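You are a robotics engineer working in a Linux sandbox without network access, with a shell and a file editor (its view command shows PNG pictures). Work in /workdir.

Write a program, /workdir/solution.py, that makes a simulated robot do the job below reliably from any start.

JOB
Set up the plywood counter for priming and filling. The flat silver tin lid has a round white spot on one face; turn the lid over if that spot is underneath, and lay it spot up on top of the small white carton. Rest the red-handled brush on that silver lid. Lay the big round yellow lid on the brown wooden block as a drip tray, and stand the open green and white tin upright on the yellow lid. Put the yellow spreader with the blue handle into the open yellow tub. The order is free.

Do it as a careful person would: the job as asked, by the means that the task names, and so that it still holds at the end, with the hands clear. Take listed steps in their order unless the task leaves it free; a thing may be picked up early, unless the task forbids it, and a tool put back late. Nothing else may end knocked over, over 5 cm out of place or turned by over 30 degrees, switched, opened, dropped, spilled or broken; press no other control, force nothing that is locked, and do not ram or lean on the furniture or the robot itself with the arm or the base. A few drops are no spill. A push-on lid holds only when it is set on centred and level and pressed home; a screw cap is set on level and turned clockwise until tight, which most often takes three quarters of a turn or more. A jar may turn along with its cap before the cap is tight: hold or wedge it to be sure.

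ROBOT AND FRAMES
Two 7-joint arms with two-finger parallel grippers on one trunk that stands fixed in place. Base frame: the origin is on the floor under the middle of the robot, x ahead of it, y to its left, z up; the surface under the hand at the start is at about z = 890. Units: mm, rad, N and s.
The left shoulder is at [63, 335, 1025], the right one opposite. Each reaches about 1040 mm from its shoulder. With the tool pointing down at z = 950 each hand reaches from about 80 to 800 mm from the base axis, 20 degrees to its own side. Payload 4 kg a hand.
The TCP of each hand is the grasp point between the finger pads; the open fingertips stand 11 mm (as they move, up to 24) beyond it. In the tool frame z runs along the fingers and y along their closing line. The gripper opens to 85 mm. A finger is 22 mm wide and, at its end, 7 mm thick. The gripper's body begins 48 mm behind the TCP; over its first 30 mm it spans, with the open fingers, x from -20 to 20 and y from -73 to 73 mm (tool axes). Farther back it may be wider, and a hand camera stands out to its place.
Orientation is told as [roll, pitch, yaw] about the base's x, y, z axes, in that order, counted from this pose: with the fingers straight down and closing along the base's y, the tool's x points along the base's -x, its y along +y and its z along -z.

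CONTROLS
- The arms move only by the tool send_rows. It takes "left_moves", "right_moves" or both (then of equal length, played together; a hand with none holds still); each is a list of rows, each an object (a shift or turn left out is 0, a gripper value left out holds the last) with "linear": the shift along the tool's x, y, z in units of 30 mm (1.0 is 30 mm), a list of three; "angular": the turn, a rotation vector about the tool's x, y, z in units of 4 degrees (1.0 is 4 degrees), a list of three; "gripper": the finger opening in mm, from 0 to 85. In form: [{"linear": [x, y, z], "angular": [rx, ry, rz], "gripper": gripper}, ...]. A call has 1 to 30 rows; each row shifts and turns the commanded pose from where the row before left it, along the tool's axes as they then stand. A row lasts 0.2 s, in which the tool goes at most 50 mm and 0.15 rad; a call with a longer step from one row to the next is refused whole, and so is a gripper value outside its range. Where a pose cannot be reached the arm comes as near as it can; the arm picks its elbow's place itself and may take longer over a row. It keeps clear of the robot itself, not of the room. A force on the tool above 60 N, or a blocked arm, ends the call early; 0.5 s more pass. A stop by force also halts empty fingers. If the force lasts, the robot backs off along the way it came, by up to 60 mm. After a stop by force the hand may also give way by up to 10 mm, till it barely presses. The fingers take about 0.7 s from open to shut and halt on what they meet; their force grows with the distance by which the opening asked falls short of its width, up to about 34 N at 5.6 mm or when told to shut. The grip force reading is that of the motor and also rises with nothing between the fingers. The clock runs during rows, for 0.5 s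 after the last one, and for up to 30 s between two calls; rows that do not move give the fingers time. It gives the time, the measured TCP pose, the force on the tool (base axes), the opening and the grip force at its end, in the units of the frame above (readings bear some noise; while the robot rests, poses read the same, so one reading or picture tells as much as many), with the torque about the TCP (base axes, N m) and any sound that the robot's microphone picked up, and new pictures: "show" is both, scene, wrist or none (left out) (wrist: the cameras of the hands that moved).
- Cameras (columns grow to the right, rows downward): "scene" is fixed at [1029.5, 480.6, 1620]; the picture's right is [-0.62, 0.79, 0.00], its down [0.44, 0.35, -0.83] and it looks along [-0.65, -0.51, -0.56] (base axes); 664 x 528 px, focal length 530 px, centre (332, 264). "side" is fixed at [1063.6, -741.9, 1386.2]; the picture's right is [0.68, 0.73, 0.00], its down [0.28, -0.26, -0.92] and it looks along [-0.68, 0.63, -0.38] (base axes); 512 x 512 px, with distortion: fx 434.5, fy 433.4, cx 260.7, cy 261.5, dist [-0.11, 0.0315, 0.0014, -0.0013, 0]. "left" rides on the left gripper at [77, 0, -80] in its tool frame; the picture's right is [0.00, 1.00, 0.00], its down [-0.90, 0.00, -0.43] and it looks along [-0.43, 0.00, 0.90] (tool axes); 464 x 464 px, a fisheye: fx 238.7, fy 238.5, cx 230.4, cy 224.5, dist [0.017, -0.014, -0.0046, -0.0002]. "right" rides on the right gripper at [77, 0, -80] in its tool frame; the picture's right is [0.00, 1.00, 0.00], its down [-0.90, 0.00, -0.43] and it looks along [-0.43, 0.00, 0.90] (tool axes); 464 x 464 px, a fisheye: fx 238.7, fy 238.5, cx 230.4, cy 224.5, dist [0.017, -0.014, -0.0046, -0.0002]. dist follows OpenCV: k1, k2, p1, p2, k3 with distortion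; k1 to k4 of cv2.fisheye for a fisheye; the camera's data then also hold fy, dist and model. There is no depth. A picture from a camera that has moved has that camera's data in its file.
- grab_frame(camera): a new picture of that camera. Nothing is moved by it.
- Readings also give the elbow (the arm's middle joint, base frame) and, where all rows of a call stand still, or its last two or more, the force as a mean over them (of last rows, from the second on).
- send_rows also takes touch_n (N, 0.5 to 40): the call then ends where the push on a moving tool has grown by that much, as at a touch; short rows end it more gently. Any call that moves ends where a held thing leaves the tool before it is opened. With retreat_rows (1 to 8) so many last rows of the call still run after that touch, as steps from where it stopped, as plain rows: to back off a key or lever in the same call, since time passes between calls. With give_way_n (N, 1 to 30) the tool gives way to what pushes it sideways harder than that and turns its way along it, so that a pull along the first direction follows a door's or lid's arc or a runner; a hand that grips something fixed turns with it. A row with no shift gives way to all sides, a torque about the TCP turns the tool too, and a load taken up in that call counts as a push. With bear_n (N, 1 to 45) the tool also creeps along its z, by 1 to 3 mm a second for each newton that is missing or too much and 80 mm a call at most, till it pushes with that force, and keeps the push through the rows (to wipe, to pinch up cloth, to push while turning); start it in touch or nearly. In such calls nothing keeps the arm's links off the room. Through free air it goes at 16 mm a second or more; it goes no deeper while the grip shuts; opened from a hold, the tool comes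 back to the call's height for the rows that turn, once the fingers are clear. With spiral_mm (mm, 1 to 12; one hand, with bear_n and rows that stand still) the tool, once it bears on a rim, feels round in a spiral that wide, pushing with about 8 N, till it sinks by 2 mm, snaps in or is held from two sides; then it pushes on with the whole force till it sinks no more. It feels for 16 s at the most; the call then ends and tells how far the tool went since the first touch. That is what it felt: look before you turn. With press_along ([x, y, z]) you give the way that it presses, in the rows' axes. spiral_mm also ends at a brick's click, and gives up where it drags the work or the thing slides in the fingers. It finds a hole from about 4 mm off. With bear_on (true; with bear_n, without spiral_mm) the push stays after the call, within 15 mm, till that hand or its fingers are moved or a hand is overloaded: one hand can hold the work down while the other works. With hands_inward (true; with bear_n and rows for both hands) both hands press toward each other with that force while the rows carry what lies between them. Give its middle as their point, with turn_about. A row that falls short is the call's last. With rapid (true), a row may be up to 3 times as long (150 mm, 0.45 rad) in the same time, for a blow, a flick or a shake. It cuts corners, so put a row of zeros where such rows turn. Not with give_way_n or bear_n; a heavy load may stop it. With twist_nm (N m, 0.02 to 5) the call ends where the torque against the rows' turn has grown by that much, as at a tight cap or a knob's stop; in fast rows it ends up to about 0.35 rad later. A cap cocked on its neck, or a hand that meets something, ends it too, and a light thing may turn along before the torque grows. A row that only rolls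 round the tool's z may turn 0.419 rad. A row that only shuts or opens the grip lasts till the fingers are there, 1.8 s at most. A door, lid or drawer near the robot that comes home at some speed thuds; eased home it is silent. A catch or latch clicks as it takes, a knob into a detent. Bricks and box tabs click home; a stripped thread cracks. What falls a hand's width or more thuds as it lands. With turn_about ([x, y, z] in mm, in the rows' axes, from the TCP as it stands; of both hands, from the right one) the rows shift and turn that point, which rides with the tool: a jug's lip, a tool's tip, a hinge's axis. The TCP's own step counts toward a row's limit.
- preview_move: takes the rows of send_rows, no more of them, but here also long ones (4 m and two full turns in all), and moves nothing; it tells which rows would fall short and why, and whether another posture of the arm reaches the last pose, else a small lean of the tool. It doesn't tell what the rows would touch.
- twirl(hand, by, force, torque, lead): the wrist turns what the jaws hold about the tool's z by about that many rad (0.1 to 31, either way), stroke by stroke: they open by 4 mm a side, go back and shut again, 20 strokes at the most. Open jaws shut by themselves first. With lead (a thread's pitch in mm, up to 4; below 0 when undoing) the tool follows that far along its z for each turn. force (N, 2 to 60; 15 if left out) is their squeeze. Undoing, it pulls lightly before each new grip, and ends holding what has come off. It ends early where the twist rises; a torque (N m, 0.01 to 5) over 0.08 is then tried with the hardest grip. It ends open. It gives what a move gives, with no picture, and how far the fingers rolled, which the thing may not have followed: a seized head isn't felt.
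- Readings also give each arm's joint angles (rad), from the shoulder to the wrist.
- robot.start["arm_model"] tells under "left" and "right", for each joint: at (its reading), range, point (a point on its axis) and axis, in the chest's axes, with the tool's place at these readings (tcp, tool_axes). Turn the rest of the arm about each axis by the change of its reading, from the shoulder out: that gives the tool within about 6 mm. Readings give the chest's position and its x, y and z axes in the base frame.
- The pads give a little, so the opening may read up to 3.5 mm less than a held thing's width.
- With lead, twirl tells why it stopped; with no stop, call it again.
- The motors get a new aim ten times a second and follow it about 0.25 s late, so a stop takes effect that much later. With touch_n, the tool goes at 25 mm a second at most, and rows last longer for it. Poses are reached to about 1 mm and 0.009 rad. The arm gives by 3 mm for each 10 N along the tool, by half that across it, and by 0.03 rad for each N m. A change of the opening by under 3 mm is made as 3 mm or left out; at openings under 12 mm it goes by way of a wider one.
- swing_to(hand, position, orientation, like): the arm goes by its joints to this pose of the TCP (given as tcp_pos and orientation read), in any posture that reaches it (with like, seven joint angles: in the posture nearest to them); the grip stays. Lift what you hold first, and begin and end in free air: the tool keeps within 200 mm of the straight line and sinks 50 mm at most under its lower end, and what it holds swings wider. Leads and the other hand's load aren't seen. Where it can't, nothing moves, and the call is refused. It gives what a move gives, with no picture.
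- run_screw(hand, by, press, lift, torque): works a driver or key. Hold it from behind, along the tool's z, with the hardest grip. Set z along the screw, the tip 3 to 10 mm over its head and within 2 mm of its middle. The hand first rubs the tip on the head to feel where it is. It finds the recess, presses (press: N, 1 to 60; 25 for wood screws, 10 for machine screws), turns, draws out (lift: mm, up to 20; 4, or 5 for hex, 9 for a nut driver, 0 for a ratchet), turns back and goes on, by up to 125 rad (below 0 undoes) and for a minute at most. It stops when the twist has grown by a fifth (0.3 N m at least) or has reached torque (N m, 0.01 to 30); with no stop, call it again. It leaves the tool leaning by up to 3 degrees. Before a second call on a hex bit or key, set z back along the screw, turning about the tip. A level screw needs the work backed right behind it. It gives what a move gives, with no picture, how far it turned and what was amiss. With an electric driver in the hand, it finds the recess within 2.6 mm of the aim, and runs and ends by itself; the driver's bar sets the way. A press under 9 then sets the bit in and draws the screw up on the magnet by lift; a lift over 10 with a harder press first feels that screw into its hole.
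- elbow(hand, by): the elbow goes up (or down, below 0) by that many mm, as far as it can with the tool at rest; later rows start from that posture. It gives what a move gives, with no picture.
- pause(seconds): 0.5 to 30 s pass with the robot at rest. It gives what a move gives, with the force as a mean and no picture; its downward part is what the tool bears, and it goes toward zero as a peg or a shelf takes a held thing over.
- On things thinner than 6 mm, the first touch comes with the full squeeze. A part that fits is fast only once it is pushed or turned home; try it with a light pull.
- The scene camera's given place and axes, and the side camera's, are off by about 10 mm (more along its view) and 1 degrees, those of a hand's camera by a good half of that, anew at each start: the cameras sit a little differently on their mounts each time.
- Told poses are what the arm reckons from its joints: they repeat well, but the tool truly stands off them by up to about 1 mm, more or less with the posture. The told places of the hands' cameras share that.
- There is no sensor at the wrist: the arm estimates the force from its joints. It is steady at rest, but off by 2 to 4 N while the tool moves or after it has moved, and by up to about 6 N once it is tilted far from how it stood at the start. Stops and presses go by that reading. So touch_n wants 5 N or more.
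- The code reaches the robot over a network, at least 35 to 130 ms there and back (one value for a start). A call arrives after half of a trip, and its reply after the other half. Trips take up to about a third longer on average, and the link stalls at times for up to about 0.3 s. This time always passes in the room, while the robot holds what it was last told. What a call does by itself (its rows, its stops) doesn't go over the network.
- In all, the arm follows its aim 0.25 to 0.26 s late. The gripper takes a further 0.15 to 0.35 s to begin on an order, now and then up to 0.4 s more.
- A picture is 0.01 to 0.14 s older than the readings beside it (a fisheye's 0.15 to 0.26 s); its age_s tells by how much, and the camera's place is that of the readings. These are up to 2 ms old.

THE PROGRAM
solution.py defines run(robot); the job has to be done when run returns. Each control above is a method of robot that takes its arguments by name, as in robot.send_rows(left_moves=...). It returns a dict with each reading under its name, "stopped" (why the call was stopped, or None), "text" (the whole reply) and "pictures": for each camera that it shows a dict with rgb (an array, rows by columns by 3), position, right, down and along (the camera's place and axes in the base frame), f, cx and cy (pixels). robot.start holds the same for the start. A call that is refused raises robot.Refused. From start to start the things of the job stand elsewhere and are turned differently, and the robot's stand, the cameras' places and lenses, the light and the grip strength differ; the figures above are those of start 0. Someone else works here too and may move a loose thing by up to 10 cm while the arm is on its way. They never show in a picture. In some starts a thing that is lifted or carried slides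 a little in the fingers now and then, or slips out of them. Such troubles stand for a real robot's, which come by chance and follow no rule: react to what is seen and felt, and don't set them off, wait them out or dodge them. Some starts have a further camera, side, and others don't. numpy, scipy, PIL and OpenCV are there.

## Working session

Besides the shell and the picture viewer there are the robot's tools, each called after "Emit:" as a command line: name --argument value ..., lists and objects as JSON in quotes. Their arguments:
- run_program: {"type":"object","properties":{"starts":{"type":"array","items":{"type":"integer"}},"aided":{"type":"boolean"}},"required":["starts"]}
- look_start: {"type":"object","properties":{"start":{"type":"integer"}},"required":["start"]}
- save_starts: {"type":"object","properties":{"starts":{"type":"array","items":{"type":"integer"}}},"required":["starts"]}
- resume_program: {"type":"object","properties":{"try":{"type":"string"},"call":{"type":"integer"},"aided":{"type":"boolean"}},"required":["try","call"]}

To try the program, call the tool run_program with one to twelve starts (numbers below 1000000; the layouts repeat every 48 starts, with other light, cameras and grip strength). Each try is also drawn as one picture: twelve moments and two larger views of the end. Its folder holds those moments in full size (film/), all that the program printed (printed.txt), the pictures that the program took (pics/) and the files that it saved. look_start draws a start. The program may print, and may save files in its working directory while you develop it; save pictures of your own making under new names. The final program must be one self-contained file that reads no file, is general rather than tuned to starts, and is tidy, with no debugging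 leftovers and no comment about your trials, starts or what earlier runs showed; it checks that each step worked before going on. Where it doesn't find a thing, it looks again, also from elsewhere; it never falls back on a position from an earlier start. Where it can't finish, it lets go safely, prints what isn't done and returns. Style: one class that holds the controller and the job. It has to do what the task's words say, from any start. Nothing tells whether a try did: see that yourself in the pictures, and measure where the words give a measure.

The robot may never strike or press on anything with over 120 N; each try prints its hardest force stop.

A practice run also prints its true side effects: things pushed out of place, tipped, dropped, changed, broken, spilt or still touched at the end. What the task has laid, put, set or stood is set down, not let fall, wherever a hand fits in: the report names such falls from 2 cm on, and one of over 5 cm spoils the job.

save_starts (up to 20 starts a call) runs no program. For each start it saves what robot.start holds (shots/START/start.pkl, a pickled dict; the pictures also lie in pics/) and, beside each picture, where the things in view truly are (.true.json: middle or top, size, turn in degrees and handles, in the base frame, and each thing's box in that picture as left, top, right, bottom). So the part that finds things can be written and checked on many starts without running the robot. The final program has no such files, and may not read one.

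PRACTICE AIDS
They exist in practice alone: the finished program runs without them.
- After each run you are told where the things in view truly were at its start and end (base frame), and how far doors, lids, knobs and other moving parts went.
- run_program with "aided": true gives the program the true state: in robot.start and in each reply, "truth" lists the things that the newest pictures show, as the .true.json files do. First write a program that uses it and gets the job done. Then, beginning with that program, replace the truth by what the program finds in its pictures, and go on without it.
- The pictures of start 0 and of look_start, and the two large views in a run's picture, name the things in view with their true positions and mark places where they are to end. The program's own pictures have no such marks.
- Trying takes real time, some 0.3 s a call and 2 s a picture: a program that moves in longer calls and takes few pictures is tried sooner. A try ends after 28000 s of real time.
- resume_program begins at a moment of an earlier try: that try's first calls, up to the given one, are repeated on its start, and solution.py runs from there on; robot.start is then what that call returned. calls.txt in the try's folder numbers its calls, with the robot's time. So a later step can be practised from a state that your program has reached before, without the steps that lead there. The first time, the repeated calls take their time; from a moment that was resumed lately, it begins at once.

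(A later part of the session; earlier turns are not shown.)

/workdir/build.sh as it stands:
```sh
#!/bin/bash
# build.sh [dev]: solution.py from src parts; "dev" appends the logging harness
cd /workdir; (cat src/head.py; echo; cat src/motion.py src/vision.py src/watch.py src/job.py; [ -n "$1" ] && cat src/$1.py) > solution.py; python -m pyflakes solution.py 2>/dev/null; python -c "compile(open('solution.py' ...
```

Emit:
run_program --starts '[609,610,612,613,615,619,620,621,622,623]'

```text
start 609: the program ran to its end; ended at 461 s after 310 calls; force stops 0; side effects: none; picture: runs/055_start609/film.png
truly, at the start (base frame, mm): primer tin lid middle [501.0, 303.0, 894.0], turned 169.0 degrees; downlight box middle [475.0, 172.0, 945.0], turned 169.0 degrees; filler tub lid middle [510.0, -100.0, 906.0], turned -90.0 degrees; oak worktop offcut middle [788.0, 62.0, 903.0], turned 83.0 degrees; primer tin middle [769.0, 292.0, 925.0], turned 128.0 degrees; plastic spreader middle [776.0, -178.0, 898.0], turned -167.0 degrees; yellow filler tub middle [702.0, -406.0, 979.0], turned 34.0 degrees; paint brush middle [465.0, -356.0, 896.0], turned 141.0 degrees
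truly, at the end (base frame, mm): primer tin lid middle [474.0, 166.0, 1004.0], turned 10.0 degrees; downlight box middle [475.0, 172.0, 945.0], turned 169.0 degrees; filler tub lid middle [790.0, 67.0, 934.0], turned -75.0 degrees; oak worktop offcut middle [788.0, 62.0, 903.0], turned 83.0 degrees; primer tin middle [780.0, 64.0, 973.0], turned 145.0 degrees; yellow filler tub middle [702.0, -406.0, 979.0], turned 34.0 degrees; paint brush middle [473.0, 157.0, 1015.0], turned 91.0 degrees
truly, parts that move: peninsula top drawer slides from 0 (shut) to 410 (open) mm: 0 at the start, 0 to 0 on the way, 0 at the end; peninsula middle drawer slides from 0 (shut) to 410 (open) mm: 0 at the start, 0 to 0 on the way, 0 at the end

start 610: the program ran to its end; ended at 505 s after 331 calls; force stops 0; side effects: none; picture: runs/055_start610/film.png
truly, at the start (base frame, mm): primer tin lid middle [785.0, -10.0, 894.0], turned 10.0 degrees; downlight box middle [762.0, 122.0, 945.0], turned 10.0 degrees; filler tub lid middle [510.0, -100.0, 906.0], turned -90.0 degrees; oak worktop offcut middle [979.0, 94.0, 903.0], turned -174.0 degrees; primer tin middle [792.0, 294.0, 925.0], turned -63.0 degrees; plastic spreader middle [748.0, -153.0, 898.0], turned -133.0 degrees; yellow filler tub middle [849.0, -417.0, 979.0], turned -116.0 degrees; paint brush middle [510.0, -316.0, 896.0], turned -103.0 degrees
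truly, at the end (base frame, mm): primer tin lid middle [766.0, 111.0, 1004.0], turned -75.0 degrees; downlight box middle [763.0, 121.0, 945.0], turned 10.0 degrees; filler tub lid middle [977.0, 95.0, 933.0], turned -61.0 degrees; oak worktop offcut middle [979.0, 94.0, 903.0], turned -174.0 degrees; primer tin middle [954.0, 115.0, 973.0], turned -91.0 degrees; yellow filler tub middle [849.0, -417.0, 979.0], turned -116.0 degrees; paint brush middle [774.0, 115.0, 1015.0], turned -150.0 degrees
truly, parts that move: peninsula top drawer slides from 0 (shut) to 410 (open) mm: 0 at the start, 0 to 0 on the way, 0 at the end; peninsula middle drawer slides from 0 (shut) to 410 (open) mm: 0 at the start, 0 to 0 on the way, 0 at the end

start 612: the program ran to its end; ended at 556 s after 368 calls; force stops 0; side effects: none; picture: runs/055_start612/film.png
truly, at the start (base frame, mm): primer tin lid middle [734.0, 270.0, 894.0], turned 179.0 degrees; downlight box middle [732.0, 137.0, 945.0], turned 179.0 degrees; filler tub lid middle [460.0, -100.0, 906.0], turned -90.0 degrees; oak worktop offcut middle [752.0, -43.0, 903.0], turned 72.0 degrees; primer tin middle [896.0, 311.0, 925.0], turned 57.0 degrees; plastic spreader middle [861.0, -305.0, 898.0], turned 153.0 degrees; yellow filler tub middle [644.0, -377.0, 979.0], turned 90.0 degrees; paint brush middle [410.0, -319.0, 896.0], turned 141.0 degrees
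truly, at the end (base frame, mm): primer tin lid middle [731.0, 133.0, 1004.0], turned 26.0 degrees; downlight box middle [732.0, 138.0, 945.0], turned 179.0 degrees; filler tub lid middle [761.0, -48.0, 934.0], turned -83.0 degrees; oak worktop offcut middle [752.0, -43.0, 903.0], turned 72.0 degrees; primer tin middle [758.0, -46.0, 973.0], turned 26.0 degrees; yellow filler tub middle [644.0, -377.0, 979.0], turned 90.0 degrees; paint brush middle [740.0, 132.0, 1015.0], turned -180.0 degrees
truly, parts that move: peninsula top drawer slides from 0 (shut) to 410 (open) mm: 0 at the start, 0 to 0 on the way, 0 at the end
The brush was missed or has slipped while it was lifted.

start 613: the program ran to its end; ended at 416 s after 284 calls; force stops 0; side effects: none; picture: runs/055_start613/film.png
truly, at the start (base frame, mm): primer tin lid middle [669.0, 190.0, 894.0], turned -59.0 degrees; downlight box middle [782.0, 259.0, 945.0], turned -59.0 degrees; filler tub lid middle [510.0, -50.0, 906.0], turned -90.0 degrees; oak worktop offcut middle [856.0, -85.0, 903.0], turned 65.0 degrees; primer tin middle [959.0, 241.0, 925.0], turned -148.0 degrees; plastic spreader middle [609.0, -233.0, 898.0], turned 179.0 degrees; yellow filler tub middle [883.0, -373.0, 979.0], turned -53.0 degrees; paint brush middle [475.0, -330.0, 896.0], turned -1.0 degrees
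truly, at the end (base frame, mm): primer tin lid middle [788.0, 253.0, 1004.0], turned -67.0 degrees; downlight box middle [783.0, 258.0, 945.0], turned -59.0 degrees; filler tub lid middle [856.0, -85.0, 933.0], turned -90.0 degrees; oak worktop offcut middle [856.0, -85.0, 903.0], turned 65.0 degrees; primer tin middle [856.0, -89.0, 973.0], turned 172.0 degrees; yellow filler tub middle [883.0, -373.0, 979.0], turned -53.0 degrees; paint brush middle [783.0, 246.0, 1015.0], turned 45.0 degrees
truly, parts that move: peninsula top drawer slides from 0 (shut) to 410 (open) mm: 0 at the start, 0 to 0 on the way, 0 at the end; peninsula middle drawer slides from 0 (shut) to 410 (open) mm: 0 at the start, 0 to 0 on the way, 0 at the end

start 615: the program ran to its end; ended at 470 s after 331 calls; force stops 0; side effects: none; picture: runs/055_start615/film.png
truly, at the start (base frame, mm): primer tin lid middle [574.0, 308.0, 919.0], turned 55.0 degrees; downlight box middle [485.0, 350.0, 945.0], turned 61.0 degrees; filler tub lid middle [460.0, -50.0, 906.0], turned -90.0 degrees; oak worktop offcut middle [856.0, 63.0, 903.0], turned -122.0 degrees; primer tin middle [670.0, 268.0, 925.0], turned 78.0 degrees; plastic spreader middle [710.0, -173.0, 898.0], turned -12.0 degrees; yellow filler tub middle [603.0, -348.0, 979.0], turned 95.0 degrees; paint brush middle [421.0, -347.0, 896.0], turned -117.0 degrees
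truly, at the end (base frame, mm): primer tin lid middle [487.0, 356.0, 1004.0], turned -45.0 degrees; downlight box middle [485.0, 350.0, 945.0], turned 61.0 degrees; filler tub lid middle [862.0, 65.0, 934.0], turned -90.0 degrees; oak worktop offcut middle [856.0, 63.0, 903.0], turned -122.0 degrees; primer tin middle [861.0, 63.0, 973.0], turned 29.0 degrees; yellow filler tub middle [603.0, -348.0, 979.0], turned 95.0 degrees; paint brush middle [495.0, 366.0, 1015.0], turned -120.0 degrees
truly, parts that move: peninsula top drawer slides from 0 (shut) to 410 (open) mm: 0 at the start, 0 to 0 on the way, 0 at the end

start 619: the program ran to its end; ended at 504 s after 302 calls; force stops 0; side effects: none; picture: runs/055_start619/film.png
truly, at the start (base frame, mm): primer tin lid middle [581.0, 141.0, 894.0], turned 162.0 degrees; downlight box middle [497.0, 75.0, 945.0], turned 137.0 degrees; filler tub lid middle [310.0, -100.0, 906.0], turned -90.0 degrees; oak worktop offcut middle [728.0, 56.0, 903.0], turned 169.0 degrees; primer tin middle [595.0, 251.0, 925.0], turned 109.0 degrees; plastic spreader middle [688.0, -405.0, 898.0], turned 136.0 degrees; yellow filler tub middle [475.0, -344.0, 979.0], turned 103.0 degrees; paint brush middle [274.0, -340.0, 896.0], turned -83.0 degrees
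truly, at the end (base frame, mm): primer tin lid middle [494.0, 69.0, 1004.0], turned 14.0 degrees; downlight box middle [498.0, 75.0, 945.0], turned 137.0 degrees; filler tub lid middle [737.0, 63.0, 933.0], turned -59.0 degrees; oak worktop offcut middle [728.0, 56.0, 903.0], turned 169.0 degrees; primer tin middle [712.0, 53.0, 973.0], turned 52.0 degrees; yellow filler tub middle [475.0, -344.0, 979.0], turned 103.0 degrees; paint brush middle [486.0, 71.0, 1015.0], turned -30.0 degrees
truly, parts that move: peninsula top drawer slides from 0 (shut) to 410 (open) mm: 0 at the start, 0 to 0 on the way, 0 at the end

start 620: the program ran to its end; ended at 601 s after 372 calls; force stops 0; side effects: none; picture: runs/055_start620/film.png
truly, at the start (base frame, mm): primer tin lid middle [612.0, 297.0, 894.0], turned 91.0 degrees; downlight box middle [478.0, 295.0, 945.0], turned 91.0 degrees; filler tub lid middle [460.0, -100.0, 906.0], turned -90.0 degrees; oak worktop offcut middle [911.0, 71.0, 903.0], turned -160.0 degrees; primer tin middle [626.0, 138.0, 925.0], turned -146.0 degrees; plastic spreader middle [830.0, -195.0, 898.0], turned -177.0 degrees; yellow filler tub middle [679.0, -399.0, 979.0], turned 37.0 degrees; paint brush middle [436.0, -411.0, 896.0], turned -77.0 degrees
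truly, at the end (base frame, mm): primer tin lid middle [481.0, 294.0, 1004.0], turned 116.0 degrees; downlight box middle [478.0, 296.0, 945.0], turned 91.0 degrees; filler tub lid middle [912.0, 77.0, 929.0], turned -37.0 degrees; oak worktop offcut middle [911.0, 71.0, 903.0], turned -160.0 degrees; primer tin middle [897.0, 77.0, 969.0], turned 123.0 degrees; yellow filler tub middle [679.0, -399.0, 979.0], turned 37.0 degrees; paint brush middle [486.0, 307.0, 1015.0], turned -105.0 degrees
truly, parts that move: peninsula top drawer slides from 0 (shut) to 410 (open) mm: 0 at the start, 0 to 0 on the way, 0 at the end

start 621: the program ran to its end; ended at 439 s after 307 calls; force stops 0; side effects: none; picture: runs/055_start621/film.png
truly, at the start (base frame, mm): primer tin lid middle [408.0, 357.0, 894.0], turned -153.0 degrees; downlight box middle [467.0, 238.0, 945.0], turned -153.0 degrees; filler tub lid middle [410.0, -50.0, 906.0], turned -90.0 degrees; oak worktop offcut middle [684.0, 116.0, 903.0], turned -107.0 degrees; primer tin middle [690.0, 351.0, 925.0], turned -86.0 degrees; plastic spreader middle [641.0, -160.0, 898.0], turned 31.0 degrees; yellow filler tub middle [562.0, -355.0, 979.0], turned -100.0 degrees; paint brush middle [346.0, -374.0, 896.0], turned 52.0 degrees
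truly, at the end (base frame, mm): primer tin lid middle [466.0, 232.0, 1004.0], turned -1.0 degrees; downlight box middle [467.0, 237.0, 945.0], turned -153.0 degrees; filler tub lid middle [695.0, 119.0, 934.0], turned -85.0 degrees; oak worktop offcut middle [684.0, 116.0, 903.0], turned -107.0 degrees; primer tin middle [690.0, 114.0, 973.0], turned -154.0 degrees; yellow filler tub middle [562.0, -355.0, 979.0], turned -100.0 degrees; paint brush middle [474.0, 233.0, 1015.0], turned -165.0 degrees
truly, parts that move: peninsula top drawer slides from 0 (shut) to 410 (open) mm: 0 at the start, 0 to 0 on the way, 0 at the end

start 622: the program ran to its end; ended at 392 s after 277 calls; force stops 0; side effects: none; picture: runs/055_start622/film.png
truly, at the start (base frame, mm): primer tin lid middle [513.0, 219.0, 894.0], turned 119.0 degrees; downlight box middle [386.0, 148.0, 945.0], turned 119.0 degrees; filler tub lid middle [460.0, -100.0, 906.0], turned -90.0 degrees; oak worktop offcut middle [685.0, -13.0, 903.0], turned -4.0 degrees; primer tin middle [916.0, 216.0, 925.0], turned 159.0 degrees; plastic spreader middle [733.0, -167.0, 898.0], turned 7.0 degrees; yellow filler tub middle [733.0, -401.0, 979.0], turned 10.0 degrees; paint brush middle [479.0, -391.0, 896.0], turned -57.0 degrees
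truly, at the end (base frame, mm): primer tin lid middle [386.0, 143.0, 1004.0], turned 61.0 degrees; downlight box middle [386.0, 149.0, 945.0], turned 119.0 degrees; filler tub lid middle [694.0, -17.0, 933.0], turned -77.0 degrees; oak worktop offcut middle [685.0, -13.0, 903.0], turned -4.0 degrees; primer tin middle [684.0, 7.0, 973.0], turned 125.0 degrees; yellow filler tub middle [733.0, -401.0, 979.0], turned 10.0 degrees; paint brush middle [377.0, 139.0, 1015.0], turned 30.0 degrees
truly, parts that move: peninsula top drawer slides from 0 (shut) to 410 (open) mm: 0 at the start, 0 to 0 on the way, 0 at the end

start 623: the program ran to its end; ended at 490 s after 312 calls; force stops 0; side effects: none; picture: runs/055_start623/film.png
truly, at the start (base frame, mm): primer tin lid middle [453.0, 260.0, 894.0], turned -166.0 degrees; downlight box middle [486.0, 131.0, 945.0], turned -166.0 degrees; filler tub lid middle [410.0, -50.0, 906.0], turned -90.0 degrees; oak worktop offcut middle [822.0, 38.0, 903.0], turned 166.0 degrees; primer tin middle [718.0, 285.0, 925.0], turned 100.0 degrees; plastic spreader middle [692.0, -174.0, 898.0], turned -11.0 degrees; yellow filler tub middle [522.0, -378.0, 979.0], turned -90.0 degrees; paint brush middle [370.0, -272.0, 896.0], turned -90.0 degrees
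truly, at the end (base frame, mm): primer tin lid middle [488.0, 120.0, 1004.0], turned 12.0 degrees; downlight box middle [486.0, 131.0, 945.0], turned -166.0 degrees; filler tub lid middle [828.0, 38.0, 933.0], turned -83.0 degrees; oak worktop offcut middle [822.0, 38.0, 903.0], turned 166.0 degrees; primer tin middle [817.0, 56.0, 973.0], turned 39.0 degrees; yellow filler tub middle [522.0, -378.0, 979.0], turned -90.0 degrees; paint brush middle [480.0, 124.0, 1015.0], turned -14.0 degrees
truly, parts that move: peninsula top drawer slides from 0 (shut) to 410 (open) mm: 0 at the start, 0 to 0 on the way, 0 at the end
```

```bash
cd /workdir; md5sum solution.py
python chk.py 054 591:723,94 593:238,103 595:478,177 598:559,339 600:502,310 603:629,27 605:468,167 606:524,217 607:517,179 608:587,263; cp v/a.png v/b.png; python chk.py 055 609:474,166 610:766,111 612:731,133 613:788,253 615:487,356 619:494,69 620:481,294 621:466,232 622:386,143 623:488,120; cp v/a.png v/c.png; grep -v "grab_frame\|pause" runs/054_start605/calls.txt | awk '{printf "%s:%s:%s ",$1,$2,substr($4,1,4); if (NF>4) print $0}'; echo; ls runs/054_start605/film runs/055_start620/film; ls runs/055_start620/pics | tail -24
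```

```text
be216c02d9eb98fc761a870e9c8c4595  solution.py
3:5.7:swin 6:11.6:swin 9:15.9:swin 10:17.4:swin 15:24.1:swin 18:30.0:swin 21:34.3:swin 22:35.8:swin 28:59.0:send 29:61.5:swin 30:63.4:swin 36:66.2:send 37:68.0:send 38:70.4:send 39:71.3:send 45:75.9:send 46:78.6:swin 47:79.8:swin 48:80.9:send 49:82.6:swin 50:83.5:swin 51:86.6:swin 52:87.6:swin 53:90.2:swin 54:91.3:swin 55:93.1:swin 61:95.7:send 62:99.0:send 63:100.6:send 64:103.3:send 65:105.9:send 66:107.5:swin 67:108.8:swin 68:109.9:swin 69:111.3:swin 70:112.6:swin 71:114.2:swin 72:116.8:swin 73:117.9:swin 79:122.2:send 80:125.8:send 81:126.9:send 82:133.5:send 83:134.4:send 89:140.4:send 90:141.4:swin 91:142.3:swin 92:144.2:swin 93:145.1:swin 94:146.1:swin 95:147.2:swin 96:148.0:swin 102:156.7:swin 103:157.8:swin 104:158.7:swin 105:159.9:swin 106:160.8:swin 112:163.3:send 113:167.2:send 114:169.1:send 115:170.7:send 116:171.9:swin 117:173.0:swin 118:173.9:swin 119:174.8:swin 120:176.4:swin 121:178.5:swin 122:180.1:swin 123:181.1:swin 129:183.7:send 130:187.6:send 131:188.7:send 132:190.8:send 138:197.8:send 139:198.7:swin 140:200.0:swin 141:201.7:swin 142:203.0:swin 143:204.6:swin 149:207.2:send 150:210.9:send 151:212.3:send 152:214.0:send 153:217.3:swin 159:219.9:send 160:223.2:send 161:224.4:send 162:225.9:send 168:234.2:send 169:236.7:swin 170:239.3:swin 171:241.9:swin 172:244.5:swin 173:245.7:send 174:250.4:swin 175:252.6:swin 181:255.2:send 182:258.7:send 183:260.3:send 184:261.8:send 185:263.2:swin 186:264.3:swin 187:265.4:swin 188:266.6:swin 189:267.4:swin 190:268.8:swin 191:269.8:swin 197:274.8:send 198:278.5:send 199:279.7:send 200:286.2:send 206:291.7:send 207:295.5:swin 208:296.7:swin 209:298.4:send 210:301.1:swin 211:303.0:swin 217:305.8:send 218:307.7:send 219:314.2:send 220:315.2:send 221:316.1:send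 227:321.2:send 228:322.3:swin 229:323.7:swin 230:325.2:swin 231:326.3:swin 232:329.6:swin 233:330.8:swin 234:332.0:swin 235:332.9:swin 241:335.4:send 242:338.8:send 243:340.3:send 244:342.3:send 245:343.6:send 246:346.9:swin 247:348.2:swin 248:350.7:swin 249:352.1:send 250:353.8:send 251:355.9:send 254:362.1:swin 257:367.8:swin 260:372.1:swin 261:373.7:swin 266:379.1:swin 267:380.6:swin 270:386.7:swin 273:391.0:swin 274:392.5:swin 280:410.9:send 281:413.6:swin 282:415.2:swin 288:418.0:send 289:419.7:send 290:422.8:send 291:423.9:send 297:428.9:send 298:429.6:send 304:432.4:send 305:434.1:send 306:435.1:send 307:436.2:send 313:441.6:send 314:444.3:swin 315:445.1:swin 316:446.5:send 317:448.7:swin 318:450.6:swin 319:452.4:swin 320:453.6:swin 321:456.1:swin 322:457.1:swin 323:458.2:swin 324:459.2:swin 330:463.3:send 331:466.6:send 332:468.2:send 333:470.1:send 334:471.5:send 335:477.1:swin 336:478.0:swin 337:481.7:swin 338:483.1:swin 339:484.0:swin 340:485.6:swin 341:487.4:swin 342:488.6:swin 343:490.2:swin 344:491.9:swin 345:494.4:swin 346:496.3:swin 347:497.9:swin 348:499.6:swin 349:500.5:swin 350:501.8:swin 351:503.5:swin 352:505.0:swin 353:508.5:swin 354:509.6:swin 355:511.1:swin 361:513.6:send 362:516.6:send 363:517.9:send 364:524.5:send 365:525.6:send 371:529.6:send 372:534.6:swin 373:535.7:swin 374:536.9:send 375:539.7:swin 376:541.4:swin 382:544.0:send 383:547.8:send 384:549.6:send 385:551.2:send 386:555.6:swin 387:557.5:swin 388:558.6:swin 389:560.4:swin 390:561.3:swin 396:563.8:send 397:567.3:send 398:568.6:send 399:570.2:send 405:573.0:send 408:577.9:swin 409:579.1:swin 412:585.0:swin 415:589.3:swin 416:590.8:swin 421:596.1:swin 422:597.6:swin 425:603.8:swin 428:608.1:swin 429:609.6:swin 
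runs/054_start605/film:
00_0s.png
01_59s.png
02_94s.png
03_144s.png
04_192s.png
05_254s.png
06_334s.png
07_395s.png
08_431s.png
09_512s.png
10_562s.png
11_612s.png

runs/055_start620/film:
00_0s.png
01_38s.png
02_83s.png
03_118s.png
04_154s.png
05_234s.png
06_291s.png
07_354s.png
08_443s.png
09_502s.png
10_557s.png
11_601s.png
370_left.json
370_left.png
371_side.json
371_side.png
374_right.json
374_right.png
378_right.json
378_right.png
381_right.json
381_right.png
385_right.json
385_right.png
387_left.json
387_left.png
392_left.json
392_left.png
395_left.json
395_left.png
399_left.json
399_left.png
401_scene.json
401_scene.png
402_side.json
402_side.png
```

View /workdir/v/b.png

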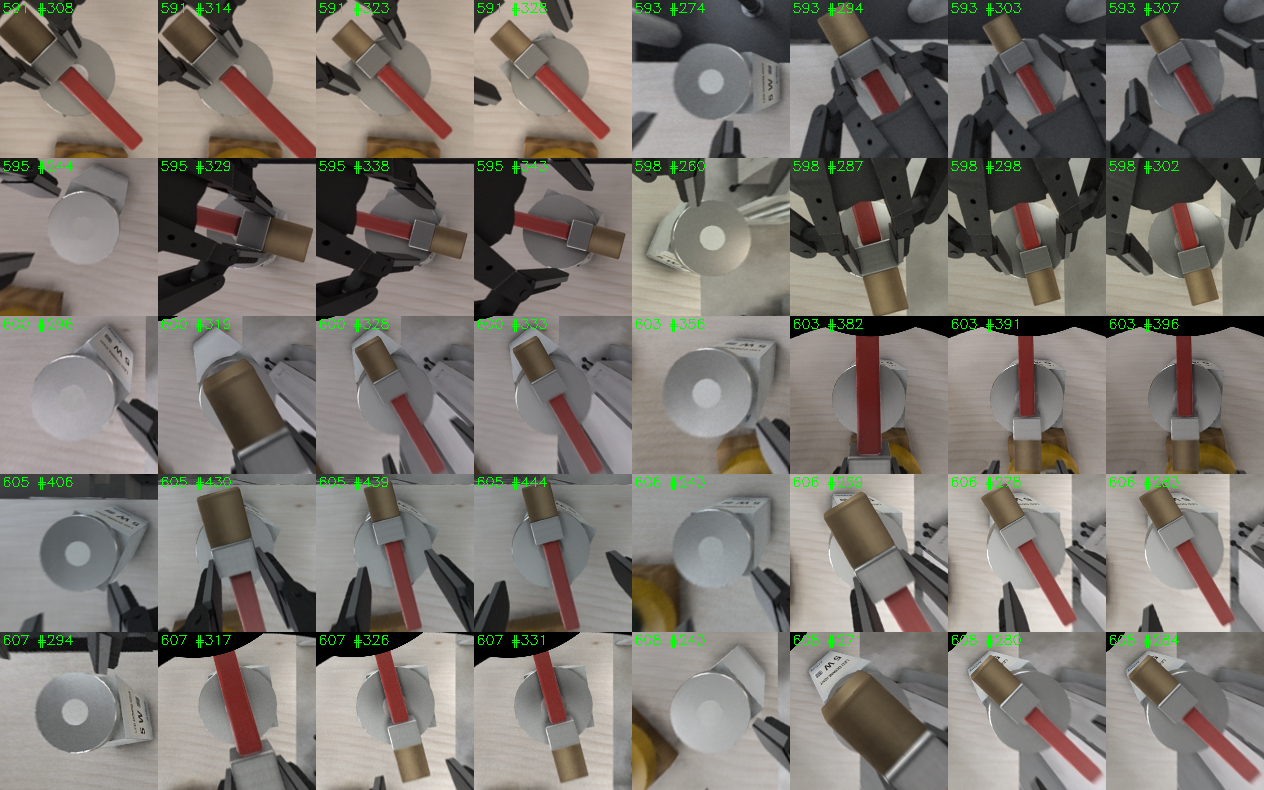

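View /workdir/v/c.png

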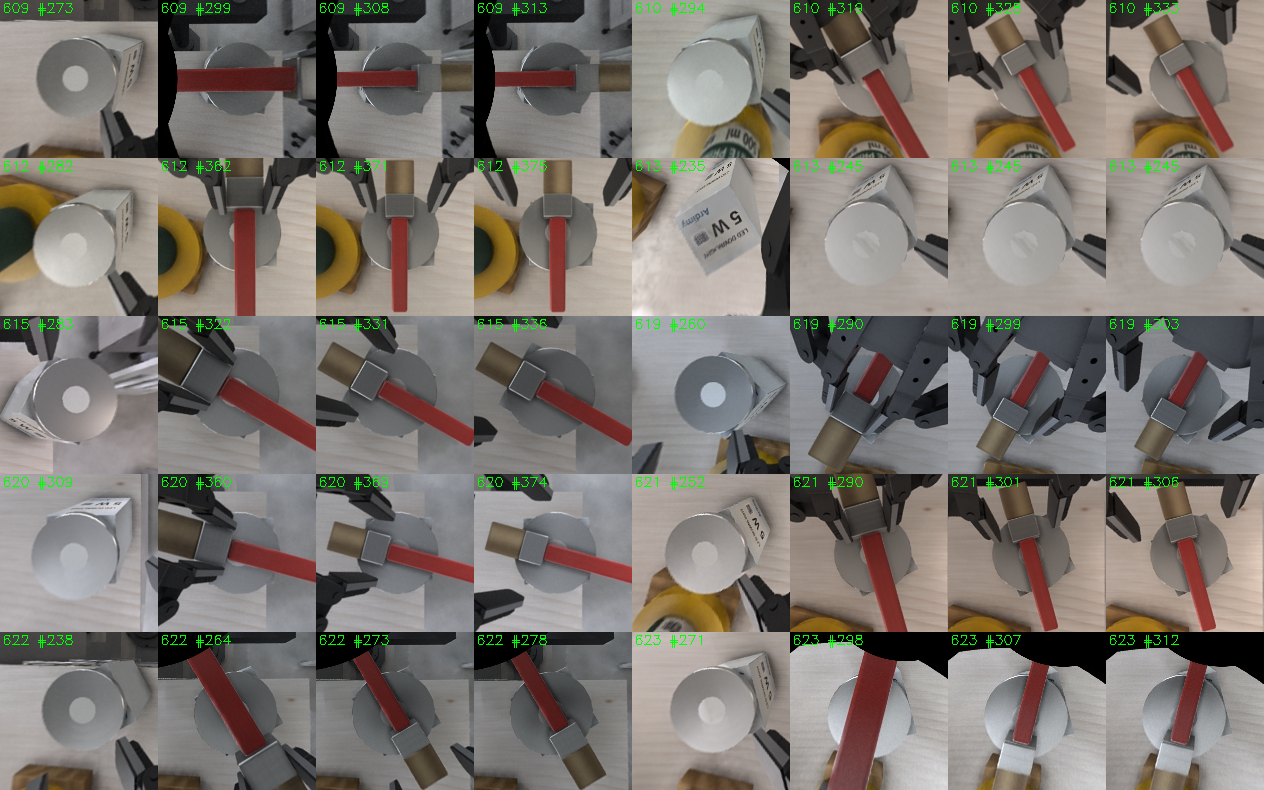

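View /workdir/runs/055_start620/film.png

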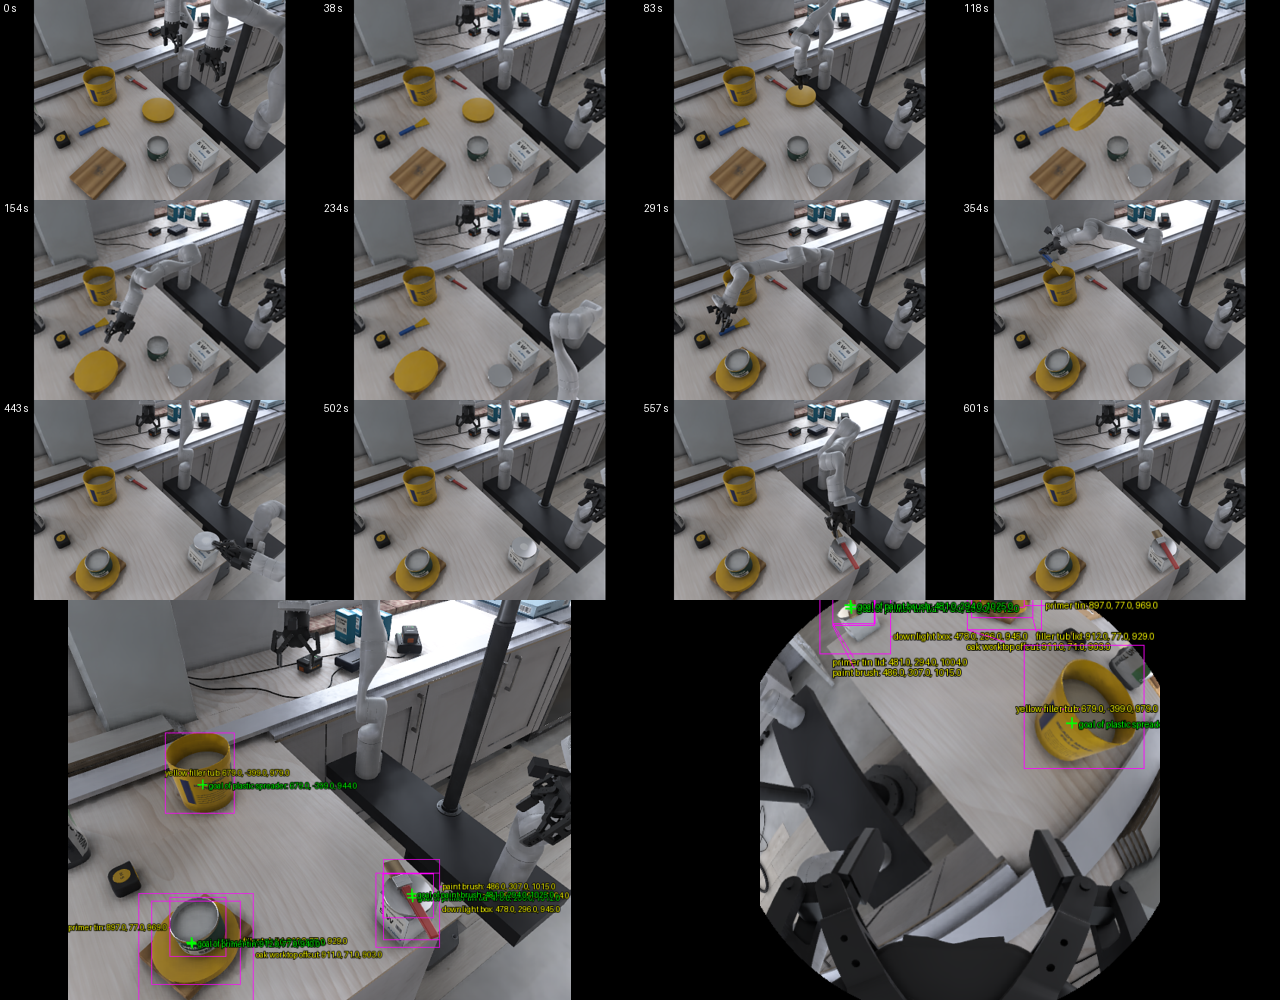

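View /workdir/runs/054_start605/film.png

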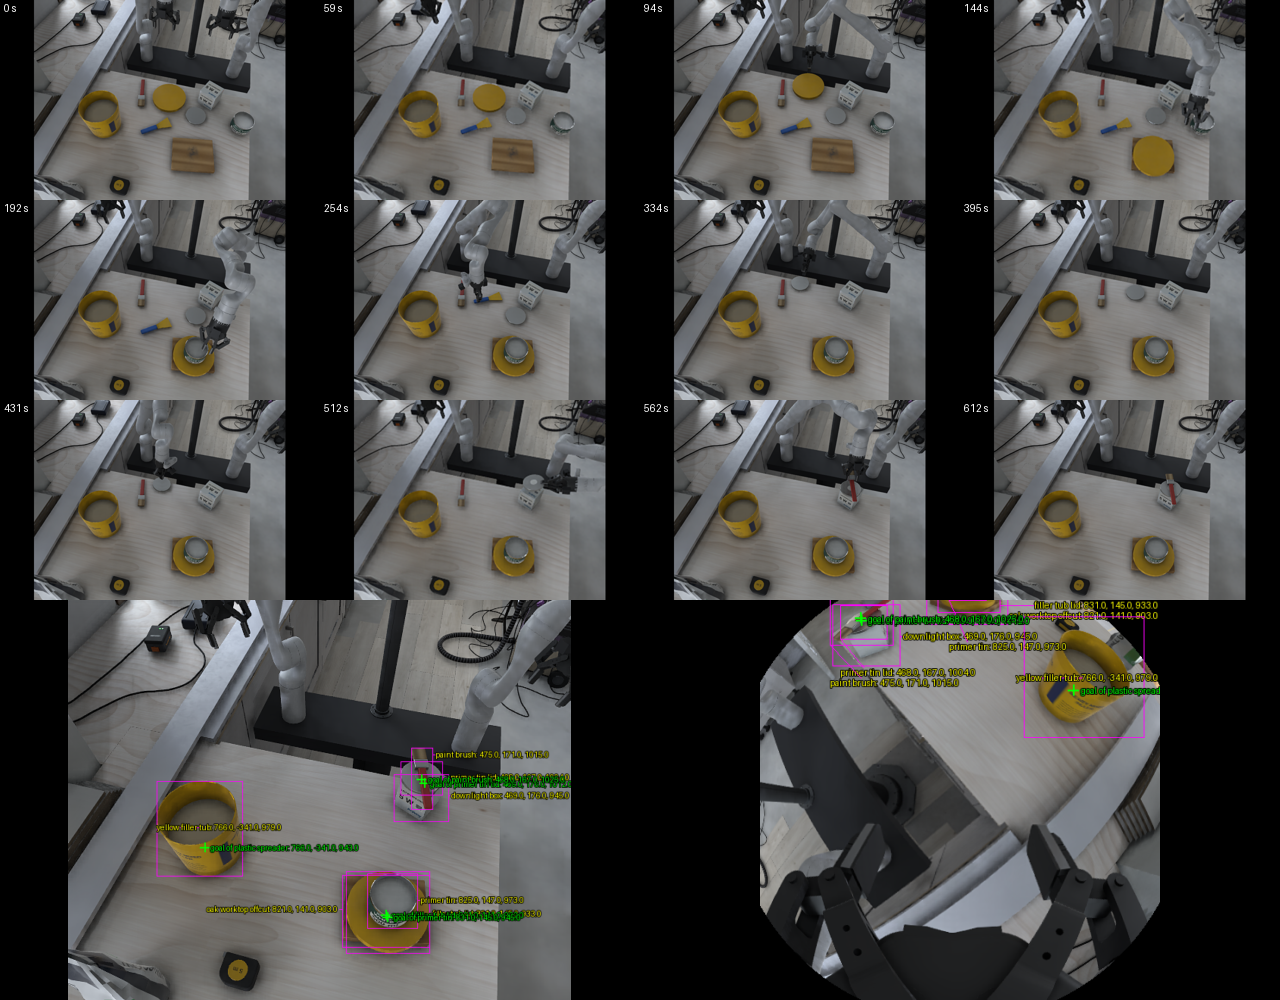

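```bash
cd /workdir && cp solution.py final_v7.py && tail -1 runs/055_start620/calls.txt && cat runs/054_start605/printed.txt && cat > solution.py <<'E'
def run(robot):
    s=robot.start
    print(s.get('stopped'), '|', {k:s[k] for k in s if k.endswith(('tcp_pos','orientation','contact_force','width'))})
    T={}
    for c in ('scene','left','right'):
        for t in robot.grab_frame(camera=c).get('truth') or []: T[t['name']]=t
    for n in ('filler tub lid','primer tin','primer tin lid'): print(n,T.get(n) and {k:T[n][k] for k in ('centre','tilt','yaw')})
E
```

```text
372 601.1 s grab_frame
The silver lid has slipped while it was carried.
```

Emit:
resume_program --try "055_start620" --call 370 --aided true

```text
start 620: the program ran to its end; ended at 601 s after 3 calls; force stops 0; side effects: none; picture: runs/056_start620/film.png
truly, at the start (base frame, mm): primer tin lid middle [612.0, 297.0, 894.0], turned 91.0 degrees; downlight box middle [478.0, 295.0, 945.0], turned 91.0 degrees; filler tub lid middle [460.0, -100.0, 906.0], turned -90.0 degrees; oak worktop offcut middle [911.0, 71.0, 903.0], turned -160.0 degrees; primer tin middle [626.0, 138.0, 925.0], turned -146.0 degrees; plastic spreader middle [830.0, -195.0, 898.0], turned -177.0 degrees; yellow filler tub middle [679.0, -399.0, 979.0], turned 37.0 degrees; paint brush middle [436.0, -411.0, 896.0], turned -77.0 degrees
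truly, at the end (base frame, mm): primer tin lid middle [481.0, 294.0, 1004.0], turned 116.0 degrees; downlight box middle [478.0, 296.0, 945.0], turned 91.0 degrees; filler tub lid middle [912.0, 77.0, 929.0], turned -37.0 degrees; oak worktop offcut middle [911.0, 71.0, 903.0], turned -160.0 degrees; primer tin middle [897.0, 77.0, 969.0], turned 123.0 degrees; plastic spreader middle [682.0, -401.0, 933.0], turned 134.0 degrees; yellow filler tub middle [679.0, -399.0, 979.0], turned 37.0 degrees; paint brush middle [486.0, 307.0, 1015.0], turned -105.0 degrees
truly, parts that move: peninsula top drawer slides from 0 (shut) to 410 (open) mm: 0 at the start, 0 to 0 on the way, 0 at the end; peninsula middle drawer slides from 0 (shut) to 410 (open) mm: 0 at the start, 0 to 0 on the way, 0 at the end
None | {'left_tcp_pos': [330.1, 400.1, 1240.3], 'left_orientation': [0.002, 0.524, 2.272], 'left_contact_force': [-0.1, -1.9, 0.4], 'left_width': 84.8, 'right_tcp_pos': [330.0, -400.0, 1240.3], 'right_orientation': [-0.002, 0.524, -2.269], 'right_contact_force': [-0.8, -0.8, 1.3], 'right_width': 85.2}
filler tub lid {'centre': [912.0, 77.0, 929.0], 'tilt': 4, 'yaw': -37.0}
primer tin {'centre': [897.0, 77.0, 969.0], 'tilt': 4, 'yaw': 123.0}
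primer tin lid {'centre': [481.0, 294.0, 1004.0], 'tilt': 0, 'yaw': 116.0}
```

Emit:
resume_program --try "054_start605" --call 306 --aided true

```text
start 605: the program ran to its end; ended at 435 s after 3 calls; force stops 1, the hardest at 60 N; side effects: primer tin/cap is still touched; picture: runs/057_start605/film.png
truly, at the start (base frame, mm): primer tin lid middle [590.0, 121.0, 894.0], turned 65.0 degrees; downlight box middle [469.0, 178.0, 945.0], turned 65.0 degrees; filler tub lid middle [510.0, -50.0, 906.0], turned -90.0 degrees; oak worktop offcut middle [821.0, 141.0, 903.0], turned -79.0 degrees; primer tin middle [593.0, 363.0, 925.0], turned 94.0 degrees; plastic spreader middle [718.0, -75.0, 898.0], turned 127.0 degrees; yellow filler tub middle [766.0, -341.0, 979.0], turned 60.0 degrees; paint brush middle [510.0, -217.0, 896.0], turned 14.0 degrees
truly, at the end (base frame, mm): primer tin lid middle [411.0, -130.0, 894.0], turned 100.0 degrees; downlight box middle [469.0, 178.0, 945.0], turned 65.0 degrees; filler tub lid middle [831.0, 145.0, 933.0], turned -86.0 degrees; oak worktop offcut middle [821.0, 141.0, 903.0], turned -79.0 degrees; primer tin middle [825.0, 147.0, 973.0], turned 114.0 degrees; plastic spreader middle [769.0, -343.0, 933.0], turned 149.0 degrees; yellow filler tub middle [766.0, -341.0, 979.0], turned 60.0 degrees; paint brush middle [510.0, -217.0, 896.0], turned 14.0 degrees; peninsula top drawer middle [616.0, -25.0, 788.0], slid to 0.0 (shut 0.0, open 410.0); peninsula middle drawer middle [606.0, -25.0, 539.0], slid to 0.0 (shut 0.0, open 410.0)
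truly, parts that move: peninsula top drawer slides from 0 (shut) to 410 (open) mm: 0 at the start, 0 to 0 on the way, 0 at the end; peninsula middle drawer slides from 0 (shut) to 410 (open) mm: 0 at the start, 0 to 0 on the way, 0 at the end
None | {'left_tcp_pos': [330.3, 399.7, 1239.4], 'left_orientation': [-0.002, 0.527, 2.269], 'left_contact_force': [0.0, -0.2, -0.8], 'left_width': 85.2, 'right_tcp_pos': [411.3, -131.7, 922.8], 'right_orientation': [0.0, 0.005, -2.093], 'right_contact_force': [1.9, 1.1, 3.2], 'right_width': 0.0}
filler tub lid {'centre': [831.0, 145.0, 933.0], 'tilt': 0, 'yaw': -86.0}
primer tin {'centre': [825.0, 147.0, 973.0], 'tilt': 0, 'yaw': 114.0}
primer tin lid {'centre': [411.0, -130.0, 894.0], 'tilt': 180, 'yaw': 100.0}
```

```bash
cd /workdir && cat solution.py | head -40 && ls && md5sum final_v7.py && ls -d */*054_start605* 2>/dev/null; ls -d *054* 2>/dev/null
```

```text
def run(robot):
    s=robot.start
    print(s.get('stopped'), '|', {k:s[k] for k in s if k.endswith(('tcp_pos','orientation','contact_force','width'))})
    T={}
    for c in ('scene','left','right'):
        for t in robot.grab_frame(camera=c).get('truth') or []: T[t['name']]=t
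    for n in ('filler tub lid','primer tin','primer tin lid'): print(n,T.get(n) and {k:T[n][k] for k in ('centre','tilt','yaw')})
__pycache__
base.py
both.sh
build.sh
c1.py
c2.py
c3.py
c4.py
cam.py
chk.py
d11.py
data.py
e1.py
ed.py
exp.py
fin.py
final_v6.py
final_v7.py
inh.py
k2.py
k3.py
k4.py
kin.py
ksim.py
lg.sh
mkexp.sh
mont.py
off.py
pics
pos.py
rp.py
runs
seq.py
shots
solution.py
sp.py
src
src_bak1
src_bak2
src_bak3
src_bak4
src_bak5
src_bak6
src_bak7
src_bak8
start0
t1.py
t2.py
tile.py
tools_common.py
v
v1.py
v2.py
v3.py
v4.py
v5.py
v6.py
v7.py
v8.py
x1.py
x2.py
x3.py
x4.py
x5.py
x6.py
y1.py
y2.py
y3.py
be216c02d9eb98fc761a870e9c8c4595  final_v7.py
runs/054_start605
```

```bash
cd /workdir && cp solution.py probe_tmp.py && ls runs/054_start605 && cat runs/054_start605/printed.txt && sed -n 225,312p runs/054_start605/calls.txt | cut -c1-220
```

```text
calls.txt
film
film.png
pics
printed.txt
solution.py
The silver lid has slipped while it was carried.
225 317.3 s grab_frame
226 317.4 s grab_frame
227 321.2 s send_rows
228 322.3 s swing_to
229 323.7 s swing_to
230 325.2 s swing_to
231 326.3 s swing_to
232 329.6 s swing_to
233 330.8 s swing_to
234 332.0 s swing_to
235 332.9 s swing_to
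236 333.9 s pause
237 333.9 s grab_frame
238 334.0 s grab_frame
239 334.0 s grab_frame
240 334.1 s grab_frame
241 335.4 s send_rows
242 338.8 s send_rows
243 340.3 s send_rows
244 342.3 s send_rows
245 343.6 s send_rows
246 346.9 s swing_to
247 348.2 s swing_to
248 350.7 s swing_to
249 352.1 s send_rows
250 353.8 s send_rows
251 355.9 s send_rows
252 357.0 s pause
253 357.0 s grab_frame
254 362.1 s swing_to
255 363.1 s pause
256 363.2 s grab_frame
257 367.8 s swing_to
258 368.9 s pause
259 368.9 s grab_frame
260 372.1 s swing_to
261 373.7 s swing_to
262 374.8 s pause
263 374.8 s grab_frame
264 375.9 s pause
265 375.9 s grab_frame
266 379.1 s swing_to
267 380.6 s swing_to
268 381.6 s pause
269 381.6 s grab_frame
270 386.7 s swing_to
271 387.8 s pause
272 387.8 s grab_frame
273 391.0 s swing_to
274 392.5 s swing_to
275 393.5 s pause
276 393.6 s grab_frame
277 394.6 s pause
278 394.6 s grab_frame
279 394.7 s grab_frame
280 410.9 s send_rows
281 413.6 s swing_to
282 415.2 s swing_to
283 416.3 s pause
284 416.3 s grab_frame
285 416.4 s grab_frame
286 416.4 s grab_frame
287 416.5 s grab_frame
288 418.0 s send_rows
289 419.7 s send_rows
290 422.8 s send_rows
291 423.9 s send_rows
292 424.9 s pause
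293 425.0 s grab_frame
294 425.0 s grab_frame
295 425.1 s grab_frame
296 425.1 s grab_frame
297 428.9 s send_rows
298 429.6 s send_rows
299 430.7 s pause
300 430.7 s grab_frame
301 430.8 s grab_frame
302 430.8 s grab_frame
303 430.9 s grab_frame
304 432.4 s send_rows
305 434.1 s send_rows
306 435.1 s send_rows
307 436.2 s send_rows
308 437.2 s pause
309 437.3 s grab_frame
310 437.3 s grab_frame
311 437.4 s grab_frame
312 437.4 s grab_frame
```

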